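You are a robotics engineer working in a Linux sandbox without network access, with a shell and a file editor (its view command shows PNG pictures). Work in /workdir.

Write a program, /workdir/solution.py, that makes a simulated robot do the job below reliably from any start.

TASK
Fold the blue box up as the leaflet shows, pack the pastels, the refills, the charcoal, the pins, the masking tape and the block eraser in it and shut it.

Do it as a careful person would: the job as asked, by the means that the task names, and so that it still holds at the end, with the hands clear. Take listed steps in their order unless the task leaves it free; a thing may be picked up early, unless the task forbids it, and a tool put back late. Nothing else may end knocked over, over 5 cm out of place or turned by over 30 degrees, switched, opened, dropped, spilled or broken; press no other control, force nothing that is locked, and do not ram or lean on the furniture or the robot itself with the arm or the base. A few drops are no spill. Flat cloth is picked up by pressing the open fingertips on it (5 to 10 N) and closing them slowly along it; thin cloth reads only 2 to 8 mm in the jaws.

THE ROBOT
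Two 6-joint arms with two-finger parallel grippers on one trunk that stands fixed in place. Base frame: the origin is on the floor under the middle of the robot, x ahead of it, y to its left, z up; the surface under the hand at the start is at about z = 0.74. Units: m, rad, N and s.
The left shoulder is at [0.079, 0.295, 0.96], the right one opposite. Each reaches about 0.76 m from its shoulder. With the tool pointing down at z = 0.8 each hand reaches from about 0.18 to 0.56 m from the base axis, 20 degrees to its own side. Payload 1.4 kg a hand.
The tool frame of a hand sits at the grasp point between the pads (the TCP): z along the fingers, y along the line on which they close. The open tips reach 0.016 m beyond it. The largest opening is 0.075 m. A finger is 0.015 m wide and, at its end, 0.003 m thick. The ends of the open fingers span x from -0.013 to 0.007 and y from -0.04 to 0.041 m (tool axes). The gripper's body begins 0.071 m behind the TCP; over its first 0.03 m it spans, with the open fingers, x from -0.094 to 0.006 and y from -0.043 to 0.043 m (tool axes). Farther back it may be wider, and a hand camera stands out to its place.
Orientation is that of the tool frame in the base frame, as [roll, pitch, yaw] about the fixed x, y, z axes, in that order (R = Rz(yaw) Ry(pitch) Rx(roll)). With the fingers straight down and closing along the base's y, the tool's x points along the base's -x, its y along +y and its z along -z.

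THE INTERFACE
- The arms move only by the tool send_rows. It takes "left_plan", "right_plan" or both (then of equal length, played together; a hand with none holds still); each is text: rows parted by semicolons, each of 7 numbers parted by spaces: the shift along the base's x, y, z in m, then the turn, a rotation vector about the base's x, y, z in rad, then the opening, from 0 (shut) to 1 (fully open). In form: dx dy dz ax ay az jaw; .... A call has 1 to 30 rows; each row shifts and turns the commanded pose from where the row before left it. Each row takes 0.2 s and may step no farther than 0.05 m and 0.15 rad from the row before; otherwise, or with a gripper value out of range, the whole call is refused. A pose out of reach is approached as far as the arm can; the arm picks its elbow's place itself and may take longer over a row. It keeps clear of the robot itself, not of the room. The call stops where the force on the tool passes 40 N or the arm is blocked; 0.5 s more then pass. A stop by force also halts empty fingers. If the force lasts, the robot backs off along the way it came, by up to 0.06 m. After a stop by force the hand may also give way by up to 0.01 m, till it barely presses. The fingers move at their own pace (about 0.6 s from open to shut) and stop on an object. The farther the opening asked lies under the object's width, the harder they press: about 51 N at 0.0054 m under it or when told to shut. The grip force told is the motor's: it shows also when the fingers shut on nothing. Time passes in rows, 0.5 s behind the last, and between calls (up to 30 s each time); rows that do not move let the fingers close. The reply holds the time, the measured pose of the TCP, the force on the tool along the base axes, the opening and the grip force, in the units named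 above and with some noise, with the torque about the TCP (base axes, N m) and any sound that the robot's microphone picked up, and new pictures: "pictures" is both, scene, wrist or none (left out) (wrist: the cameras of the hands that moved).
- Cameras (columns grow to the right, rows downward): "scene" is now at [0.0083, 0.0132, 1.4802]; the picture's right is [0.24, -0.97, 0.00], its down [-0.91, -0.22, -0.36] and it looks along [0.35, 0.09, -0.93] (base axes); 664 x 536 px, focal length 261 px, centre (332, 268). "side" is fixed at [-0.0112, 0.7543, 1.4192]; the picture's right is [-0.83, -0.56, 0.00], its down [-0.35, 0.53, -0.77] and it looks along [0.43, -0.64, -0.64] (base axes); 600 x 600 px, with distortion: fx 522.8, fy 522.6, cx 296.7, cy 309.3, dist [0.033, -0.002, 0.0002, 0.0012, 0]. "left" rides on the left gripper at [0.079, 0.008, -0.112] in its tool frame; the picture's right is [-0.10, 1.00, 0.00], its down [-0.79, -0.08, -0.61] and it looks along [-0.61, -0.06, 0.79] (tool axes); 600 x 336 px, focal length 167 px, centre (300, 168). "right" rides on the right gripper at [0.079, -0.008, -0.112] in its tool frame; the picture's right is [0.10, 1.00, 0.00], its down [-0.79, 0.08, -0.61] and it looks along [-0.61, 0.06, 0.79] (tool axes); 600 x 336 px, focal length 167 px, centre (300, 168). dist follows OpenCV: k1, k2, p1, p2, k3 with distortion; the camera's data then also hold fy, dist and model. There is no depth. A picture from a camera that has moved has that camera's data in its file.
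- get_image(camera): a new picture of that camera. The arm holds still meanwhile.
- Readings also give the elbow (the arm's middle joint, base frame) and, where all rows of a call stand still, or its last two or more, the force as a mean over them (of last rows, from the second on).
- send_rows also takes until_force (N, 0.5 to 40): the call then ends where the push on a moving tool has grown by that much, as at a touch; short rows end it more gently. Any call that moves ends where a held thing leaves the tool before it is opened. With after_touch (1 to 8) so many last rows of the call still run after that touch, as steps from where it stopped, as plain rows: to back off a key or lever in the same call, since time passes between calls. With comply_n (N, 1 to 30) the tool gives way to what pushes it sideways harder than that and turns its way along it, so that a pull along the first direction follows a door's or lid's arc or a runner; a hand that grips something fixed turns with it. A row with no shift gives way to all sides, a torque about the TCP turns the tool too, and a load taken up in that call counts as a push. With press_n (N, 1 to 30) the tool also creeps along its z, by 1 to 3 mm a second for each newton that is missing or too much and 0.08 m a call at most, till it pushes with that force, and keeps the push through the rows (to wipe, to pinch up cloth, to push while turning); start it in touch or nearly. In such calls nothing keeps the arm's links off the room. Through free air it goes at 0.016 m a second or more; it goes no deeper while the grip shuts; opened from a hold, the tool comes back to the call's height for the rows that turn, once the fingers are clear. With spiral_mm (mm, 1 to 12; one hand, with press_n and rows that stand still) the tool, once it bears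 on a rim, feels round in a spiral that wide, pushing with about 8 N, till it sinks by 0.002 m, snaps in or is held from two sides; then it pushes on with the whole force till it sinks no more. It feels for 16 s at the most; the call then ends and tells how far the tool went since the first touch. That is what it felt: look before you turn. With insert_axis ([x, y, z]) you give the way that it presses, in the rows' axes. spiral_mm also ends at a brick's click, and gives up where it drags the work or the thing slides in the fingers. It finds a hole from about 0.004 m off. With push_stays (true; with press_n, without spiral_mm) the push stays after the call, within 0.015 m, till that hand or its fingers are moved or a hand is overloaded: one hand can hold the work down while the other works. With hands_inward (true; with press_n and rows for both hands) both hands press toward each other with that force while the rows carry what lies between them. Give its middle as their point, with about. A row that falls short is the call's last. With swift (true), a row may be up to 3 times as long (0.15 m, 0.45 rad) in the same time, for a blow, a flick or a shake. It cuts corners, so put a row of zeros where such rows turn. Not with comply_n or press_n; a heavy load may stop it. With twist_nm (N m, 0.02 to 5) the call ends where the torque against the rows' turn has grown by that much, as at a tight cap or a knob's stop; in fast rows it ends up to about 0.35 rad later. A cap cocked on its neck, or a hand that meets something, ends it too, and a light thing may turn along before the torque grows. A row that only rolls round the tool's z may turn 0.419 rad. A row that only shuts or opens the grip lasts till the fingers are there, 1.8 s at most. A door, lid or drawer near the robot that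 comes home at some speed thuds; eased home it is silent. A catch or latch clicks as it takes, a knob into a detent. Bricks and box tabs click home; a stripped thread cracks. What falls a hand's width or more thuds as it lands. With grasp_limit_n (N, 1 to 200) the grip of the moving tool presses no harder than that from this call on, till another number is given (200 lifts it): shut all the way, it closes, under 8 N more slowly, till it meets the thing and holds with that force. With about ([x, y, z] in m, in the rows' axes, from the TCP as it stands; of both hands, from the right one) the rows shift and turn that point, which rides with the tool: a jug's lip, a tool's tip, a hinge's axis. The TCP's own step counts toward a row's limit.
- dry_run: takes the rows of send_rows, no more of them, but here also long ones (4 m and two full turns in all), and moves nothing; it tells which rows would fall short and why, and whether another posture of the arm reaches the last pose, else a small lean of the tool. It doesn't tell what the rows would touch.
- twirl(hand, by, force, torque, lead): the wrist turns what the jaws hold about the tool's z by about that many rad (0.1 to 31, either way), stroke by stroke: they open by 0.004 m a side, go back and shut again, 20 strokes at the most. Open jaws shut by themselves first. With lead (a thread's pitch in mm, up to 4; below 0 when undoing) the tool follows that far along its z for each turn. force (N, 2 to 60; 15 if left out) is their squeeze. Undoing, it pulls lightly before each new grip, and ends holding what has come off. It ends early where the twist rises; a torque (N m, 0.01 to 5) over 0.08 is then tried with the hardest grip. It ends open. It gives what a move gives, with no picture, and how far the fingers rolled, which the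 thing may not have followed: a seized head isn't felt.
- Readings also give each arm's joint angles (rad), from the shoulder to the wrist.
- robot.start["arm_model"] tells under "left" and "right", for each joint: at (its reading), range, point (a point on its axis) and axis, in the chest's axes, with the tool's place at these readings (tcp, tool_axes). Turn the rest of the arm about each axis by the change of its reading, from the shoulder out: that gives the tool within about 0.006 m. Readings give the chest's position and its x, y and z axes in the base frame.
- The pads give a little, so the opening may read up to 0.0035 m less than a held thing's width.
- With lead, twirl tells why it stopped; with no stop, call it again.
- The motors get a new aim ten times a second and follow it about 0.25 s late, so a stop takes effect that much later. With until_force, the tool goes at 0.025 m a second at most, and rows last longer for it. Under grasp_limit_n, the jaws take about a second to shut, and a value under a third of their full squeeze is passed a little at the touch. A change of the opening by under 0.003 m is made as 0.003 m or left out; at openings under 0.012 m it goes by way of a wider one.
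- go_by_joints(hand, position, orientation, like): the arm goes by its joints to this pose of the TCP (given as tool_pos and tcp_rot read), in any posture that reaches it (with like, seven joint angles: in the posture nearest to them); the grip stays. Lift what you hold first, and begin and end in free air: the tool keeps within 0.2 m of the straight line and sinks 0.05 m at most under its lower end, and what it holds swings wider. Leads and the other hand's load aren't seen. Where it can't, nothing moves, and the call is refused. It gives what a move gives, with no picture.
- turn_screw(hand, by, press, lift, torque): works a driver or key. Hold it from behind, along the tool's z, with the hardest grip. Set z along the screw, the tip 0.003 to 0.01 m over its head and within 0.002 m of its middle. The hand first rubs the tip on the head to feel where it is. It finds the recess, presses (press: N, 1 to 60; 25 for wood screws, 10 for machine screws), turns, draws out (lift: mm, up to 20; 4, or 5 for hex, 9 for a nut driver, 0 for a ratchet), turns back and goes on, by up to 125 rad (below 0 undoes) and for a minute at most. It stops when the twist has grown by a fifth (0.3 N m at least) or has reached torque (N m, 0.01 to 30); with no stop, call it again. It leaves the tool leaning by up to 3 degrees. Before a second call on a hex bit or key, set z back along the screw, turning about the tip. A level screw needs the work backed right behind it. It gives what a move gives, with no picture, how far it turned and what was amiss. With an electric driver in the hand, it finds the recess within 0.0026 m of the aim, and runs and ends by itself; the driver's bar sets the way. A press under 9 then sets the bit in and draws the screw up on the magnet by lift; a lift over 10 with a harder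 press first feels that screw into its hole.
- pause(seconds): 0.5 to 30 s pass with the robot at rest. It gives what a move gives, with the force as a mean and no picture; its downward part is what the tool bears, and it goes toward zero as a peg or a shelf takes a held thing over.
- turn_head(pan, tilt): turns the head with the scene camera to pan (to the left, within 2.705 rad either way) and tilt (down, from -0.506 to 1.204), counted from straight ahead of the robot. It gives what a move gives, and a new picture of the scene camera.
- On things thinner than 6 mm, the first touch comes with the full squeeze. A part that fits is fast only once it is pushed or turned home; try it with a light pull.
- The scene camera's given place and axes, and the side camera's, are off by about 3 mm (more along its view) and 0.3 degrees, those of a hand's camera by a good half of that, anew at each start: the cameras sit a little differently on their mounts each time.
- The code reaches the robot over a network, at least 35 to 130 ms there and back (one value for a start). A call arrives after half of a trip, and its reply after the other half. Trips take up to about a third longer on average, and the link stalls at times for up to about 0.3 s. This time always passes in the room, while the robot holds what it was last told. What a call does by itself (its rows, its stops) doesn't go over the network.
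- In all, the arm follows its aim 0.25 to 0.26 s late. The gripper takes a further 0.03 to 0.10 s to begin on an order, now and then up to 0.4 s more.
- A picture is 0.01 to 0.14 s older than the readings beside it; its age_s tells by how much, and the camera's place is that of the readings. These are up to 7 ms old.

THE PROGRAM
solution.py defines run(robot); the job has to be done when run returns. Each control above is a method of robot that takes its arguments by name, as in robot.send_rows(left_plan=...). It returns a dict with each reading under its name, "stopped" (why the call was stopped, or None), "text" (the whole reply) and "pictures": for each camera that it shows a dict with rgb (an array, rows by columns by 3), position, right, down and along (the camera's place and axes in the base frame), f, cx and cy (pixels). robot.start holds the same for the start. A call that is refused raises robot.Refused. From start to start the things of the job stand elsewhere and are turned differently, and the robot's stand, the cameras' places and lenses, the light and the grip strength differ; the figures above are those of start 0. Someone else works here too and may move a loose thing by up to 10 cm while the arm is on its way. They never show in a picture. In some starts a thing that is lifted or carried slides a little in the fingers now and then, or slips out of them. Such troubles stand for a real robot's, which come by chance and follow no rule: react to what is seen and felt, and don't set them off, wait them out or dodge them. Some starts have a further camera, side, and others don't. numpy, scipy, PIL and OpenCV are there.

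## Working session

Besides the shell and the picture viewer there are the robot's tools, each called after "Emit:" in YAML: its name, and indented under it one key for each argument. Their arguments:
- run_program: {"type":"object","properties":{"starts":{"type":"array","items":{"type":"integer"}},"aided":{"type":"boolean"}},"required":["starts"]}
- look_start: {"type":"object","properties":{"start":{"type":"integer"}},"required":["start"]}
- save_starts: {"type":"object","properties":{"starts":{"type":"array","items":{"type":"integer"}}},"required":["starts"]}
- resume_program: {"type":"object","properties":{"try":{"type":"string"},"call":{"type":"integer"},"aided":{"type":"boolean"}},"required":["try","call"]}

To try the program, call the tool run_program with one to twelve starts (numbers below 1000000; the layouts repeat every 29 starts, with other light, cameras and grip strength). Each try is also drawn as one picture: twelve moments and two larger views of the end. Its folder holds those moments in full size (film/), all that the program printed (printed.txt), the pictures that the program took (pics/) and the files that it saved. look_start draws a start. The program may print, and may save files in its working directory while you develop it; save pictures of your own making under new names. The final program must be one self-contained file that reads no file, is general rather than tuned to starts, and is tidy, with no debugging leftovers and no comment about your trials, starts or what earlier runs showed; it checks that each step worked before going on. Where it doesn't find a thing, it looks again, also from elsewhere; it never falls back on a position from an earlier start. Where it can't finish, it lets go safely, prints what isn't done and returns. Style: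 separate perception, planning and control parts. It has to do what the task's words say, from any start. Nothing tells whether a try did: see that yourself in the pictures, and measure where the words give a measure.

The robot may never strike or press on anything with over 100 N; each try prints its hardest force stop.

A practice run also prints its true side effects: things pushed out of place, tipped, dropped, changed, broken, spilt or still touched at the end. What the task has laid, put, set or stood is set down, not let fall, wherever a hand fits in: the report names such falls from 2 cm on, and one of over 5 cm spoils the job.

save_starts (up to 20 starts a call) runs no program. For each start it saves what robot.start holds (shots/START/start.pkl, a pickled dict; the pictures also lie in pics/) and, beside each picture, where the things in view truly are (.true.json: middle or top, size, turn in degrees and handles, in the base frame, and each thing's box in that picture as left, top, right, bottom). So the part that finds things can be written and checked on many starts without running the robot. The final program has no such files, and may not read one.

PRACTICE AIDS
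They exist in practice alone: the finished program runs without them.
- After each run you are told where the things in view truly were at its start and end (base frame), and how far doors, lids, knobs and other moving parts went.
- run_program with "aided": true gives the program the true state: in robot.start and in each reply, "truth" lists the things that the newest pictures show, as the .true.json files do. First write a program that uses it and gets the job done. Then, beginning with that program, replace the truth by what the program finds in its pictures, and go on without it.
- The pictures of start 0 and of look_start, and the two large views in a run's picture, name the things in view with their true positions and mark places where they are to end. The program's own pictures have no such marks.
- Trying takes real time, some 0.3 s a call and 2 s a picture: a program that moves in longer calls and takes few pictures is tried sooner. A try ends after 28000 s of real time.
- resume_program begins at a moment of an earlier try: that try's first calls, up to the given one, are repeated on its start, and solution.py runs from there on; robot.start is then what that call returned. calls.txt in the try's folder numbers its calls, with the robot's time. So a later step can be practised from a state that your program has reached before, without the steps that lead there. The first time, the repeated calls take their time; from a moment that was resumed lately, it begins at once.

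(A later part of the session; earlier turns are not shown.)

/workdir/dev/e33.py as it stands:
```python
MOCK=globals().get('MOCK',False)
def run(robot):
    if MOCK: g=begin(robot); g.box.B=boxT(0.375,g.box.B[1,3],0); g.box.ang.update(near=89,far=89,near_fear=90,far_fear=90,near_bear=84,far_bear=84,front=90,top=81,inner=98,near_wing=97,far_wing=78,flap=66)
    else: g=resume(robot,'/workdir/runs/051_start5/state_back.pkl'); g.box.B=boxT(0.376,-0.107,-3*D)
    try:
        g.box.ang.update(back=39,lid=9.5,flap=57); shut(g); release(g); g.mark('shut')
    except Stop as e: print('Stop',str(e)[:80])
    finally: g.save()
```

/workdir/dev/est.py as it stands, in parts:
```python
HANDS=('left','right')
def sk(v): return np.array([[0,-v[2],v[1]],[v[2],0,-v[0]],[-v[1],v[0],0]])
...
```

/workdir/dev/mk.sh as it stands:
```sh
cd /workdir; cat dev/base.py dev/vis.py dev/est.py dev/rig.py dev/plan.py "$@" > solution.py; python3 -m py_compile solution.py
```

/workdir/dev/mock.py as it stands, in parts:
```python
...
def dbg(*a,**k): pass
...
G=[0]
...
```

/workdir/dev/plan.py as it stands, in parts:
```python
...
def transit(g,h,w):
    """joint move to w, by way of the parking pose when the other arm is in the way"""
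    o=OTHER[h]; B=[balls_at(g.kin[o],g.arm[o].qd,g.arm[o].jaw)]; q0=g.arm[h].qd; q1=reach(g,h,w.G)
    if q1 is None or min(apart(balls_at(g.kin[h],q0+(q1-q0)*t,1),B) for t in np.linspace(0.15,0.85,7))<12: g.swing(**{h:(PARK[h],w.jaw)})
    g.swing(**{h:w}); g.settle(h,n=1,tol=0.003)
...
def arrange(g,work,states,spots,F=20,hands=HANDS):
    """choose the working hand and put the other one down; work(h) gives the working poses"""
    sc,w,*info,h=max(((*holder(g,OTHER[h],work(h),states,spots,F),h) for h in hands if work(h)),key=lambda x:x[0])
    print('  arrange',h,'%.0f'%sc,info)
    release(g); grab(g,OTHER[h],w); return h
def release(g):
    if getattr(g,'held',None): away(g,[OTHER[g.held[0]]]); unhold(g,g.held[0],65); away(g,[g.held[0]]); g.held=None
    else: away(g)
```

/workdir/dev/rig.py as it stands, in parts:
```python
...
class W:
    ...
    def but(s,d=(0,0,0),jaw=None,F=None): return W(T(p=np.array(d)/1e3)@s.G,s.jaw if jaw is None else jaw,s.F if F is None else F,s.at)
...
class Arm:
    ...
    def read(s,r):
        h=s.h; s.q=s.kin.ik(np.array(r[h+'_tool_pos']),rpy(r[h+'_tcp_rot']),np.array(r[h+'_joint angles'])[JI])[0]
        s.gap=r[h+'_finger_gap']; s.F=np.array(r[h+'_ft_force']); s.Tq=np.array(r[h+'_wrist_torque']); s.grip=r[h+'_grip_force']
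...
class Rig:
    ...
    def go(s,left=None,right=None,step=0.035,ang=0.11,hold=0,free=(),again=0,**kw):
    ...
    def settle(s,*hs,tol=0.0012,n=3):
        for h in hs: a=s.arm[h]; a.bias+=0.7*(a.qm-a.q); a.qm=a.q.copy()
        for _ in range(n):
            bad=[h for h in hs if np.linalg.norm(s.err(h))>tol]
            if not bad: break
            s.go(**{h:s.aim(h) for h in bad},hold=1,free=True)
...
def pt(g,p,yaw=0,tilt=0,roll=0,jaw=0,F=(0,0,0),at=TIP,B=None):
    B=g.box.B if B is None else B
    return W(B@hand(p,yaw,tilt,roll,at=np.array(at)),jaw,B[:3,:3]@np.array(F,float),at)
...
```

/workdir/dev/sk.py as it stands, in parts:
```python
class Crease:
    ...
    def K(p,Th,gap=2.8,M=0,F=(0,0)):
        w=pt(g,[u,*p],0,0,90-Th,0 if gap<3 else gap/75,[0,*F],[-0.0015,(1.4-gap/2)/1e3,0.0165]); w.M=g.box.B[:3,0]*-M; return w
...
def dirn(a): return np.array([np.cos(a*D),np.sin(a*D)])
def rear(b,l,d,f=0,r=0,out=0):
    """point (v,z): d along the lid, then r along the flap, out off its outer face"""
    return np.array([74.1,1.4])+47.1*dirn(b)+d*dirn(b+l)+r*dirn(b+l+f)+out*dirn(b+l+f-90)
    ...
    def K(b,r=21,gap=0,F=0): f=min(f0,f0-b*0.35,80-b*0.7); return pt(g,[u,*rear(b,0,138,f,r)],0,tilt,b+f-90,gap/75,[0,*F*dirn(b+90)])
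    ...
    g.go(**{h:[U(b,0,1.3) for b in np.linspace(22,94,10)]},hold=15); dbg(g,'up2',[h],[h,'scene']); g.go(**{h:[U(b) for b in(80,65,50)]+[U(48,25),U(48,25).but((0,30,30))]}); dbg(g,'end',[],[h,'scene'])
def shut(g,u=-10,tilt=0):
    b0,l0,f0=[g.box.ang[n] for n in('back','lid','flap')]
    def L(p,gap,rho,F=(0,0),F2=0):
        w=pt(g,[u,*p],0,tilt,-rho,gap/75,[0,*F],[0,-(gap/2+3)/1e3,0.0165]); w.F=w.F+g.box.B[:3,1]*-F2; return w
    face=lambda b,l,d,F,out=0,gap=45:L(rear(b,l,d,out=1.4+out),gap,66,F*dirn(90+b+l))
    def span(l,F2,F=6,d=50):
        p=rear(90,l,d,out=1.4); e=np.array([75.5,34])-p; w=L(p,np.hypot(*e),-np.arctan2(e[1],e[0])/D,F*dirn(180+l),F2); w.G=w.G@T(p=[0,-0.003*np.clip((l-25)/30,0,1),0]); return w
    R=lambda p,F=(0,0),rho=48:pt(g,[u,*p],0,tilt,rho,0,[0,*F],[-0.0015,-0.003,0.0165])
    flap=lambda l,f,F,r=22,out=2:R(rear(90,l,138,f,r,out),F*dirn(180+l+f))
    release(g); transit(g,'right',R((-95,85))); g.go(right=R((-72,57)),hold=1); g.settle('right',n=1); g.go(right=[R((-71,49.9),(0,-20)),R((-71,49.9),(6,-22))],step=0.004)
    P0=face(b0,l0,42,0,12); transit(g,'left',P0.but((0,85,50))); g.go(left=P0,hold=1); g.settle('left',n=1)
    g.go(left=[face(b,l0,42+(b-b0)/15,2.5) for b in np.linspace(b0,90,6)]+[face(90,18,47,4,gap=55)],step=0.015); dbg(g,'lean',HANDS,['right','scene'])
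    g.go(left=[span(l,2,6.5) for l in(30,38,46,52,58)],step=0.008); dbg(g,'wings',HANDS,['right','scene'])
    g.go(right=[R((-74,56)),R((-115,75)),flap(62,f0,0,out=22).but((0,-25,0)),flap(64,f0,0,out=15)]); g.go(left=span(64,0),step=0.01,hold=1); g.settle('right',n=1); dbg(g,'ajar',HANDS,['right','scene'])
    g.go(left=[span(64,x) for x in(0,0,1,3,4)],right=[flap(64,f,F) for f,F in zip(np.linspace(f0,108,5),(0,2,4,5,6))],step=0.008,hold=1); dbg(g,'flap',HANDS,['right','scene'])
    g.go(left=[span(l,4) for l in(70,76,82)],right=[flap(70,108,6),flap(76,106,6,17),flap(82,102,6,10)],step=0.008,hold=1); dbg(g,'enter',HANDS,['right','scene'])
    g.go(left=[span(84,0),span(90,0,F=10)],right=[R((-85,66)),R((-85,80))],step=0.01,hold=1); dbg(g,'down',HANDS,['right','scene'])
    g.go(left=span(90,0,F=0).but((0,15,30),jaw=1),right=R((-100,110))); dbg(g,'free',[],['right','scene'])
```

View /workdir/tmp/a.png

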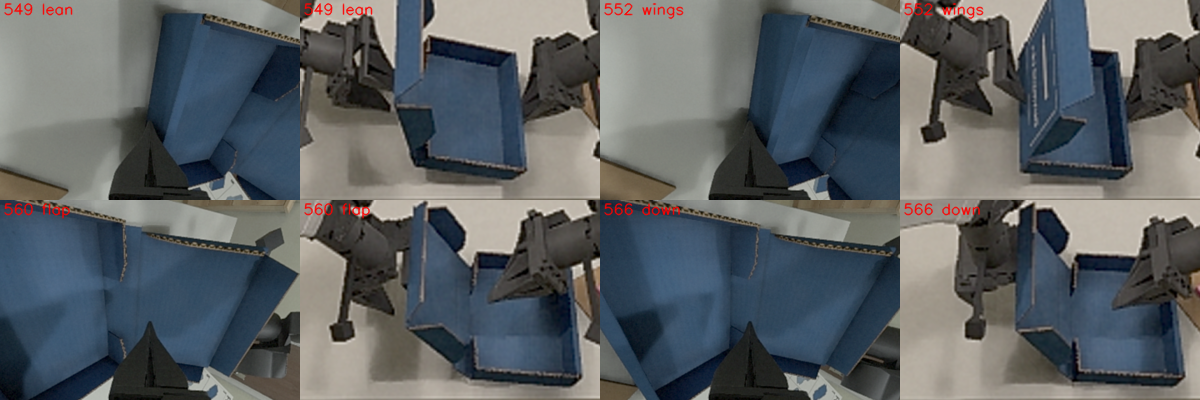

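```bash
cd /workdir; python3 - <<'E'
s=open('dev/sk.py').read()
a=s.index('def shut')
s=s[:a]+'''def shut(g,u=-10,tilt=0):
    b0,l0,f0=[g.box.ang[n] for n in('back','lid','flap')]
    def L(p,gap,rho,F=(0,0),F2=0,side=3):
        w=pt(g,[u,*p],0,tilt,-rho,gap/75,[0,*F],[0,-(gap/2+side)/1e3,0.0165]); w.F=w.F+g.box.B[:3,1]*-F2; return w
    face=lambda b,l,d,F,out=0,gap=45:L(rear(b,l,d,out=1.4+out),gap,66,F*dirn(90+b+l))
    def span(l,F,off=4,F2=0,d=50):
        p=rear(90,l,d,out=1.4); e=np.array([75.5+off,34])-p; return L(p,np.hypot(*e),-np.arctan2(e[1],e[0])/D,F*dirn(np.interp(l,[30,64,90],[248,260,268])),F2,np.interp(l,[25,55],[3,0]))
    R=lambda p,F=(0,0),rho=48:pt(g,[u,*p],0,tilt,rho,0,[0,*F],[-0.0015,0,0.0165])
    flap=lambda l,f,F,r=22,out=2:R(rear(90,l,138,f,r,out),F*dirn(180+l+f))
    P0=face(b0,l0,42,0,12); P=[face(b,l0,42+(b-b0)/15,2.5) for b in np.linspace(b0,90,6)]+[face(90,18,48,4,gap=50),span(32,6.5)]
    arrange(g,lambda h:P,[{**g.box.ang,'back':90,'lid':a} for a in(20,36)],[(0,0),(-20,-10),(-40,-25)],20,['left'])
    transit(g,'left',P0.but((0,85,50))); g.go(left=P0,hold=1); g.settle('left',n=1); g.go(left=P,step=0.015); dbg(g,'lean',HANDS,['right','scene'])
    w=g.held[1]; g.held=None; g.go(right=[w.but((0,0,6),F=(0,0,0)),w.but(w.G[:3,2]*-110+[0,0,10],F=(0,0,0))]); dbg(g,'alone',HANDS,['right','scene'])
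    g.go(left=[span(l,6.5) for l in(38,46,52,58,64)],right=flap(64,f0,0,out=20).but((0,-45,0)),step=0.02,hold=1); dbg(g,'wings',HANDS,['right','scene'])
    g.go(right=flap(64,f0,0,out=15),left=span(64,6.5,0),hold=1); g.settle('right',n=1); dbg(g,'ajar',HANDS,['right','scene'])
    g.go(left=[span(64,7,0,x) for x in(0,0,1,3,4)],right=[flap(64,f,F) for f,F in zip(np.linspace(f0,108,5),(0,2,4,5,6))],step=0.008,hold=1); dbg(g,'flap',HANDS,['right','scene'])
    g.go(left=[span(l,7,0,4) for l in(70,76,82)],right=[flap(70,108,6),flap(76,106,6,17),flap(82,102,6,10)],step=0.008,hold=1); dbg(g,'enter',HANDS,['right','scene'])
    g.go(left=[span(84,7,0),span(90,10,0)],right=[R((-85,66)),R((-85,80))],step=0.01,hold=1); dbg(g,'down',HANDS,['right','scene'])
    g.go(left=span(90,0).but((0,15,30),jaw=1),right=R((-100,110))); dbg(g,'free',[],['right','scene'])
'''
open('dev/sk.py','w').write(s)
E
V=1 python3 dev/mock.py dev/plan.py,dev/sk.py,dev/e33.py 5 2>&1 | tail -3 && bash dev/mk.sh dev/sk.py dev/e33.py
```

```text
  arrange left 10 [(-40, -25), 56, 42]
5 y-107 t36 shut:234 hull l 0 lid; shut:236 hull l 0 lid; shut:237 hull l 2 flap; shut:238 hull l 2 flap; shut:239 hull l 5 flap 
```

Emit:
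resume_program:
  try: "051_start5"
  call: 537
  aided: true

```text
start 5: the program ran to its end; ended at 857 s after 35 calls; force stops 0; side effects: none; picture: runs/054_start5/film.png
truly, at the start (base frame, m): blue box middle [0.441, -0.107, 0.741], turned 6.0 degrees; pastels middle [0.598, 0.316, 0.753], turned 93.0 degrees; blue box inside top [0.441, -0.105, 0.743], turned 6.0 degrees; refills middle [0.484, -0.518, 0.753], turned 32.0 degrees; charcoal middle [0.513, 0.318, 0.753], turned 83.0 degrees; pins middle [0.444, -0.443, 0.753], turned 22.0 degrees; masking tape middle [0.428, 0.32, 0.754], turned 92.0 degrees; block eraser middle [0.404, -0.368, 0.753], turned 31.0 degrees; cork pad middle [0.444, -0.443, 0.742], turned 28.0 degrees; felt pad middle [0.513, 0.318, 0.742], turned 89.0 degrees; square button middle [0.58, -0.585, 0.748], turned -90.0 degrees; rocker button middle [0.58, -0.53, 0.748], turned -90.0 degrees; blue box lid flap middle [0.413, 0.17, 0.741], turned to 0.0 degrees (shut 90.0, open 0.0); handset back shell middle [0.553, -0.74, 0.75], turned -90.0 degrees; big round button middle [0.63, -0.585, 0.748], turned -90.0 degrees; square button middle [0.63, -0.53, 0.748], turned -90.0 degrees
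truly, at the end (base frame, m): blue box middle [0.37, -0.222, 0.741], turned -3.0 degrees; pastels middle [0.598, 0.316, 0.753], turned 93.0 degrees; blue box inside top [0.37, -0.22, 0.743], turned -3.0 degrees; refills middle [0.484, -0.518, 0.753], turned 32.0 degrees; charcoal middle [0.513, 0.318, 0.753], turned 83.0 degrees; pins middle [0.444, -0.443, 0.753], turned 22.0 degrees; masking tape middle [0.428, 0.32, 0.754], turned 92.0 degrees; block eraser middle [0.404, -0.368, 0.753], turned 31.0 degrees; blue box wall top middle [0.366, -0.292, 0.789], turned to 81.9 degrees (shut 90.0, open 0.0); blue box left front ear middle [0.298, -0.288, 0.766], turned to 89.6 degrees (shut 90.0, open 0.0); blue box front wall middle [0.365, -0.296, 0.765], turned to 89.4 degrees (shut 90.0, open 0.0); blue box inner wall middle [0.366, -0.289, 0.766], turned to 97.2 degrees (shut 90.0, open 0.0); cork pad middle [0.444, -0.443, 0.742], turned 28.0 degrees; blue box left side middle [0.273, -0.216, 0.765], turned to 88.8 degrees (shut 90.0, open 0.0); blue box left back ear middle [0.304, -0.144, 0.765], turned to 84.8 degrees (shut 90.0, open 0.0); felt pad middle [0.513, 0.318, 0.742], turned 89.0 degrees
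truly, parts that move: blue box lid flap turns from 90 (shut) to 0 (open) degrees: 0 at the start, 0 to 56.6 on the way, 56.6 at the end; blue box left front ear turns from 90 (shut) to 0 (open) degrees: 89.6 at the start, 89.6 to 89.6 on the way, 89.6 at the end; blue box wall top turns from 90 (shut) to 0 (open) degrees: 81 at the start, 81 to 81.9 on the way, 81.9 at the end; blue box front wall turns from 90 (shut) to 0 (open) degrees: 89.5 at the start, 89.4 to 89.5 on the way, 89.4 at the end; blue box inner wall turns from 90 (shut) to 0 (open) degrees: 98.1 at the start, 97.2 to 98.1 on the way, 97.2 at the end; blue box left side turns from 90 (shut) to 0 (open) degrees: 88.7 at the start, 88.7 to 88.8 on the way, 88.8 at the end; blue box left back ear turns from 90 (shut) to 0 (open) degrees: 84.3 at the start, 84.3 to 90.1 on the way, 84.8 at the end; blue box back wall turns from 90 (shut) to 0 (open) degrees: 38.3 at the start, 36.7 to 90.6 on the way, 56.3 at the end
  arrange left 11 [(-40, -25), 85, 42]
#549 lean |l -5,84,27.7 -6,52,84.7 F-2,3,6 g65.2/2 |r -44,-22,5.1 -30,-23,5.4 F-2,5,18 g14.3/0 |box 375,-110,741 y-3 t0 back_wall=91 left_front_ear=90 inner_wall=97 front_wall=89 wall_top=82 lid=28 left_side=89 left_back_ear=90
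#552 alone |l -4,90,17.4 -4,55,72.3 F-0,0,2 g65.0/0 |r -51,-92,103.1 -36,-93,103.2 F1,0,-3 g14.6/0 |box 374,-180,741 y-2 t0 lid=10 back_wall=51 left_lid_wing=97
#555 wings |l -8,93,23.8 -8,41,57.7 F-5,3,2 g61.9/0 |r -8,-124,117.2 F-5,3,1 g0.0/43 |box 370,-214,741 y-4 t0 back_wall=48 lid_flap=57
#559 ajar |l -8,89,22.6 -8,41,56.5 F-3,1,1 g58.8/0 |r -8,-77,110.4 F2,1,1 g0.0/43 |box 370,-215,742 y-4 t0 back_wall=47 left_back_ear=86
#562 flap |l -8,82,25.2 -8,35,60.6 F-2,0,2 g58.8/0 |r -13,-47,92.9 F2,-2,0 g0.0/43 |box 371,-216,742 y-4 t0 right_back_ear=86 right_lid_wing=88
#565 enter |l -9,76,29.6 -9,24,51.7 F-7,5,2 g55.7/0 |r -13,-55,66.5 F0,0,2 g0.0/43 |box 371,-221,741 y-4 t0 lid=11 back_wall=54
#568 down |l -8,92,25.6 -8,40,36.9 F-4,5,2 g52.9/0 |r -10,-88,82.9 F3,0,-3 g0.0/43 |box 371,-221,741 y-4 t0 back_wall=52
#571 free |box 370,-222,744 y-3 t2 back_wall=56
MARK shut call 572 t 857
```

```bash
cd /workdir; W=0.22 C=0,0,60 python3 dev/view.py 054 4 300 right,scene alone wings flap free
```

```text
/workdir/runs/054_start5 8
```

View /workdir/tmp/a.png

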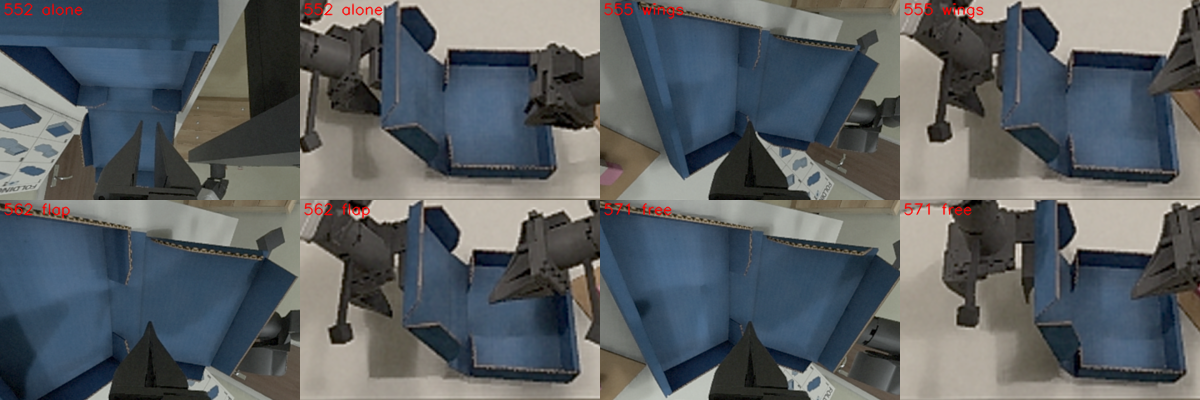

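```bash
cd /workdir; python3 - <<'E'
s=open('dev/sk.py').read()
a=s.index("    P0=face(b0,l0,42,0,12); P=["); b=s.index("    g.go(right=flap(64,f0,0,out=15),left=span(64,6.5,0)")
s=s[:a]+'''    P0=face(b0,l0,42,0,12); P=[face(b,min(l0,4),42+(b-b0)/15,2.5) for b in np.linspace(b0,90,6)]
    G=lambda z,gap,F=0:pt(g,[u,-70.8,z],0,10,0,gap/75,(0,0,-F)); K=lambda rho,F=2,off=0:pt(g,[u,-75.5-off,28+rho/8],0,10,rho,0.4,(0,F,0),[-0.0015,-0.015,0.0165])
    release(g); transit(g,'right',G(85,35)); g.go(right=G(27,35),hold=1); g.settle('right',n=1); g.arm['right'].jaw=0; g.go(right=G(27,0),hold=4,grasp_limit_n=200); g.go(right=G(27,0,8))
    transit(g,'left',P0.but((0,85,50))); g.go(left=P0,hold=1); g.settle('left',n=1); g.go(left=P,step=0.015); dbg(g,'lean',HANDS,['right','scene'])
    g.go(right=[G(27,0),K(0),K(20),K(40),K(55)],hold=1); dbg(g,'backstop',HANDS,['right','scene'])
    g.go(left=[face(90,18,48,4,gap=50)]+[span(l,6) for l in(30,38,46,52,57)],right=[K(55,F) for F in(3,4,4,3,2,1)],step=0.01); dbg(g,'wings',HANDS,['right','scene'])
    g.go(right=[K(55,0,6),K(55,0,60).but((0,0,25)),flap(64,f0,0,out=20).but((0,-45,0))]); g.go(left=span(64,6.5)); dbg(g,'alone',HANDS,['right','scene'])
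'''+s[b:]
s=s.replace("F*dirn(np.interp(l,[30,64,90],[248,260,268]))","F*dirn(np.interp(l,[30,57,90],[220,256,268]))")
open('dev/sk.py','w').write(s)
E
V=1 python3 dev/mock.py dev/plan.py,dev/sk.py,dev/e33.py 5 2>&1 | tail -3 && bash dev/mk.sh dev/sk.py dev/e33.py
```

```text
5 y-107 t37 shut:235 hull l 0 flap; shut:237 hull l 0 lid; shut:238 hull l 5 flap; shut:239 hull l 2 flap; shut:240 hull l 2 flap; shut:241 hull l 5 flap 
```

Emit:
resume_program:
  try: "051_start5"
  call: 537
  aided: true

```text
start 5: the program ran to its end; ended at 858 s after 39 calls; force stops 0; side effects: none; picture: runs/055_start5/film.png
truly, at the start (base frame, m): blue box middle [0.441, -0.107, 0.741], turned 6.0 degrees; pastels middle [0.598, 0.316, 0.753], turned 93.0 degrees; blue box inside top [0.441, -0.105, 0.743], turned 6.0 degrees; refills middle [0.484, -0.518, 0.753], turned 32.0 degrees; charcoal middle [0.513, 0.318, 0.753], turned 83.0 degrees; pins middle [0.444, -0.443, 0.753], turned 22.0 degrees; masking tape middle [0.428, 0.32, 0.754], turned 92.0 degrees; block eraser middle [0.404, -0.368, 0.753], turned 31.0 degrees; cork pad middle [0.444, -0.443, 0.742], turned 28.0 degrees; felt pad middle [0.513, 0.318, 0.742], turned 89.0 degrees; square button middle [0.58, -0.585, 0.748], turned -90.0 degrees; rocker button middle [0.58, -0.53, 0.748], turned -90.0 degrees; blue box lid flap middle [0.413, 0.17, 0.741], turned to 0.0 degrees (shut 90.0, open 0.0); handset back shell middle [0.553, -0.74, 0.75], turned -90.0 degrees; big round button middle [0.63, -0.585, 0.748], turned -90.0 degrees; square button middle [0.63, -0.53, 0.748], turned -90.0 degrees
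truly, at the end (base frame, m): blue box middle [0.371, -0.222, 0.741], turned -3.0 degrees; pastels middle [0.598, 0.316, 0.753], turned 93.0 degrees; blue box inside top [0.371, -0.22, 0.743], turned -3.0 degrees; refills middle [0.484, -0.518, 0.753], turned 32.0 degrees; charcoal middle [0.513, 0.318, 0.753], turned 83.0 degrees; pins middle [0.444, -0.443, 0.753], turned 22.0 degrees; masking tape middle [0.428, 0.32, 0.754], turned 92.0 degrees; block eraser middle [0.404, -0.368, 0.753], turned 31.0 degrees; blue box left front ear middle [0.3, -0.289, 0.766], turned to 89.6 degrees (shut 90.0, open 0.0); blue box wall top middle [0.367, -0.293, 0.789], turned to 80.0 degrees (shut 90.0, open 0.0); blue box front wall middle [0.367, -0.296, 0.765], turned to 89.5 degrees (shut 90.0, open 0.0); blue box inner wall middle [0.368, -0.289, 0.767], turned to 99.0 degrees (shut 90.0, open 0.0); cork pad middle [0.444, -0.443, 0.742], turned 28.0 degrees; blue box left side middle [0.274, -0.216, 0.765], turned to 88.8 degrees (shut 90.0, open 0.0); felt pad middle [0.513, 0.318, 0.742], turned 89.0 degrees; blue box left back ear middle [0.305, -0.145, 0.765], turned to 84.8 degrees (shut 90.0, open 0.0)
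truly, parts that move: blue box lid flap turns from 90 (shut) to 0 (open) degrees: 0 at the start, 0 to 56.6 on the way, 56.6 at the end; blue box left front ear turns from 90 (shut) to 0 (open) degrees: 89.6 at the start, 89.6 to 90 on the way, 89.6 at the end; blue box wall top turns from 90 (shut) to 0 (open) degrees: 81 at the start, 80 to 81.2 on the way, 80 at the end; blue box front wall turns from 90 (shut) to 0 (open) degrees: 89.5 at the start, 89.5 to 90.5 on the way, 89.5 at the end; blue box inner wall turns from 90 (shut) to 0 (open) degrees: 98.1 at the start, 98.1 to 99.3 on the way, 99 at the end; blue box left side turns from 90 (shut) to 0 (open) degrees: 88.7 at the start, 88.7 to 88.8 on the way, 88.8 at the end; blue box right side turns from 90 (shut) to 0 (open) degrees: 89.7 at the start, 89.7 to 89.7 on the way, 89.7 at the end; blue box left back ear turns from 90 (shut) to 0 (open) degrees: 84.3 at the start, 84.3 to 112.4 on the way, 84.8 at the end
#549 lean |l -8,92,51.4 -8,74,92.5 F-4,4,3 g44.8/0 |r -10,-71,27.8 -10,-80,28.0 F-0,-1,1 g8.7/56 |box 374,-113,742 y-3 t1 wall_top=81 inner_wall=99 front_wall=90 lid=4 left_front_ear=90 back_wall=87 left_back_ear=89 right_back_ear=89
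#552 backstop |l -8,91,51.5 -8,73,92.6 F-3,4,3 g44.8/0 |r -13,-60,58.2 -9,-78,34.2 F-4,0,1 g30.0/0 |box 374,-107,768 y-2 t16 wall_top=80 back_wall=74 left_back_ear=88 lid=1
#555 wings |l -11,103,19.2 -10,54,56.7 F-5,13,2 g62.2/0 |r -9,-69,51.8 -5,-87,28.6 F-0,-9,4 g30.0/2 |box 377,-123,744 y-1 t2 back_wall=91 left_back_ear=111 right_back_ear=111
#559 alone |l -5,91,24.0 -6,39,59.0 F-6,4,2 g62.7/0 |r -8,-123,119.1 F4,-2,-2 g0.0/43 |box 372,-212,741 y-4 t0 back_wall=55 left_lid_wing=97 lid_flap=57
#563 ajar |l -5,89,21.6 -5,40,56.1 F1,-1,2 g59.6/0 |r -9,-78,111.3 F-1,1,2 g0.0/44 |box 372,-214,742 y-4 t0 back_wall=54 left_back_ear=86 left_side=89
#566 flap |l -7,81,24.7 -6,34,60.5 F-5,4,2 g59.6/0 |r -11,-48,91.8 F-2,-1,1 g0.0/43 |box 372,-216,742 y-4 t1 right_back_ear=87
#569 enter |l -8,76,29.0 -8,25,51.6 F-6,5,1 g56.6/0 |r -11,-54,64.1 F1,-2,1 g0.0/43 |box 372,-222,741 y-3 t0 lid=2 back_wall=60
#572 down |l -7,94,22.8 -7,42,34.3 F-7,5,2 g53.5/0 |r -10,-85,80.2 F2,-1,-3 g0.0/43 |box 372,-222,741 y-3 t0 back_wall=57
#575 free |box 371,-222,747 y-3 t4 back_wall=60
MARK shut call 576 t 858
```

```bash
cd /workdir; W=0.22 C=0,0,60 python3 dev/view.py 055 4 300 right,scene alone wings flap free
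```

```text
/workdir/runs/055_start5 8
```

View /workdir/tmp/a.png

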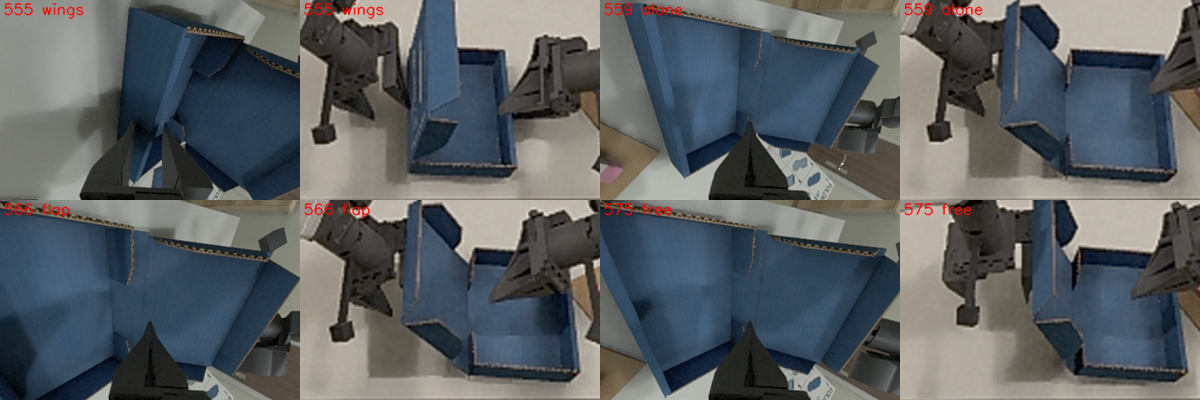

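```bash
cd /workdir; ls; ls dev; wc -l dev/*.py | tail -60; cat dev/mk.sh
```

```text
__pycache__
dev
pics
runs
shots
solution.py
start0
tmp
base.py
base0.py
e1.py
e10.py
e11.py
e12.py
e13.py
e14.py
e15.py
e16.py
e17.py
e18.py
e19.py
e2.py
e20.py
e21.py
e22.py
e23.py
e24.py
e25.py
e26.py
e27.py
e28.py
e29.py
e3.py
e30.py
e31.py
e32.py
e33.py
e4.py
e5.py
e6.py
e7.py
e8.py
e9.py
est.py
mk.sh
mock.py
mont.py
off.py
plan.py
rig.py
sk.py
view.py
vis.py
   41 dev/base.py
   82 dev/base0.py
   18 dev/e1.py
   13 dev/e10.py
   19 dev/e11.py
   38 dev/e12.py
   10 dev/e13.py
   25 dev/e14.py
   11 dev/e15.py
   18 dev/e16.py
   13 dev/e17.py
   11 dev/e18.py
   15 dev/e19.py
   19 dev/e2.py
   10 dev/e20.py
   15 dev/e21.py
   10 dev/e22.py
   10 dev/e23.py
    9 dev/e24.py
   10 dev/e25.py
    8 dev/e26.py
   11 dev/e27.py
    8 dev/e28.py
    9 dev/e29.py
   15 dev/e3.py
    8 dev/e30.py
   12 dev/e31.py
   11 dev/e32.py
    8 dev/e33.py
   15 dev/e4.py
   16 dev/e5.py
   17 dev/e6.py
   18 dev/e7.py
   21 dev/e8.py
   15 dev/e9.py
   98 dev/est.py
   49 dev/mock.py
   19 dev/mont.py
   23 dev/off.py
   58 dev/plan.py
  174 dev/rig.py
  184 dev/sk.py
   26 dev/view.py
  118 dev/vis.py
 1338 total
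cd /workdir; cat dev/base.py dev/vis.py dev/est.py dev/rig.py dev/plan.py "$@" > solution.py; python3 -m py_compile solution.py
```

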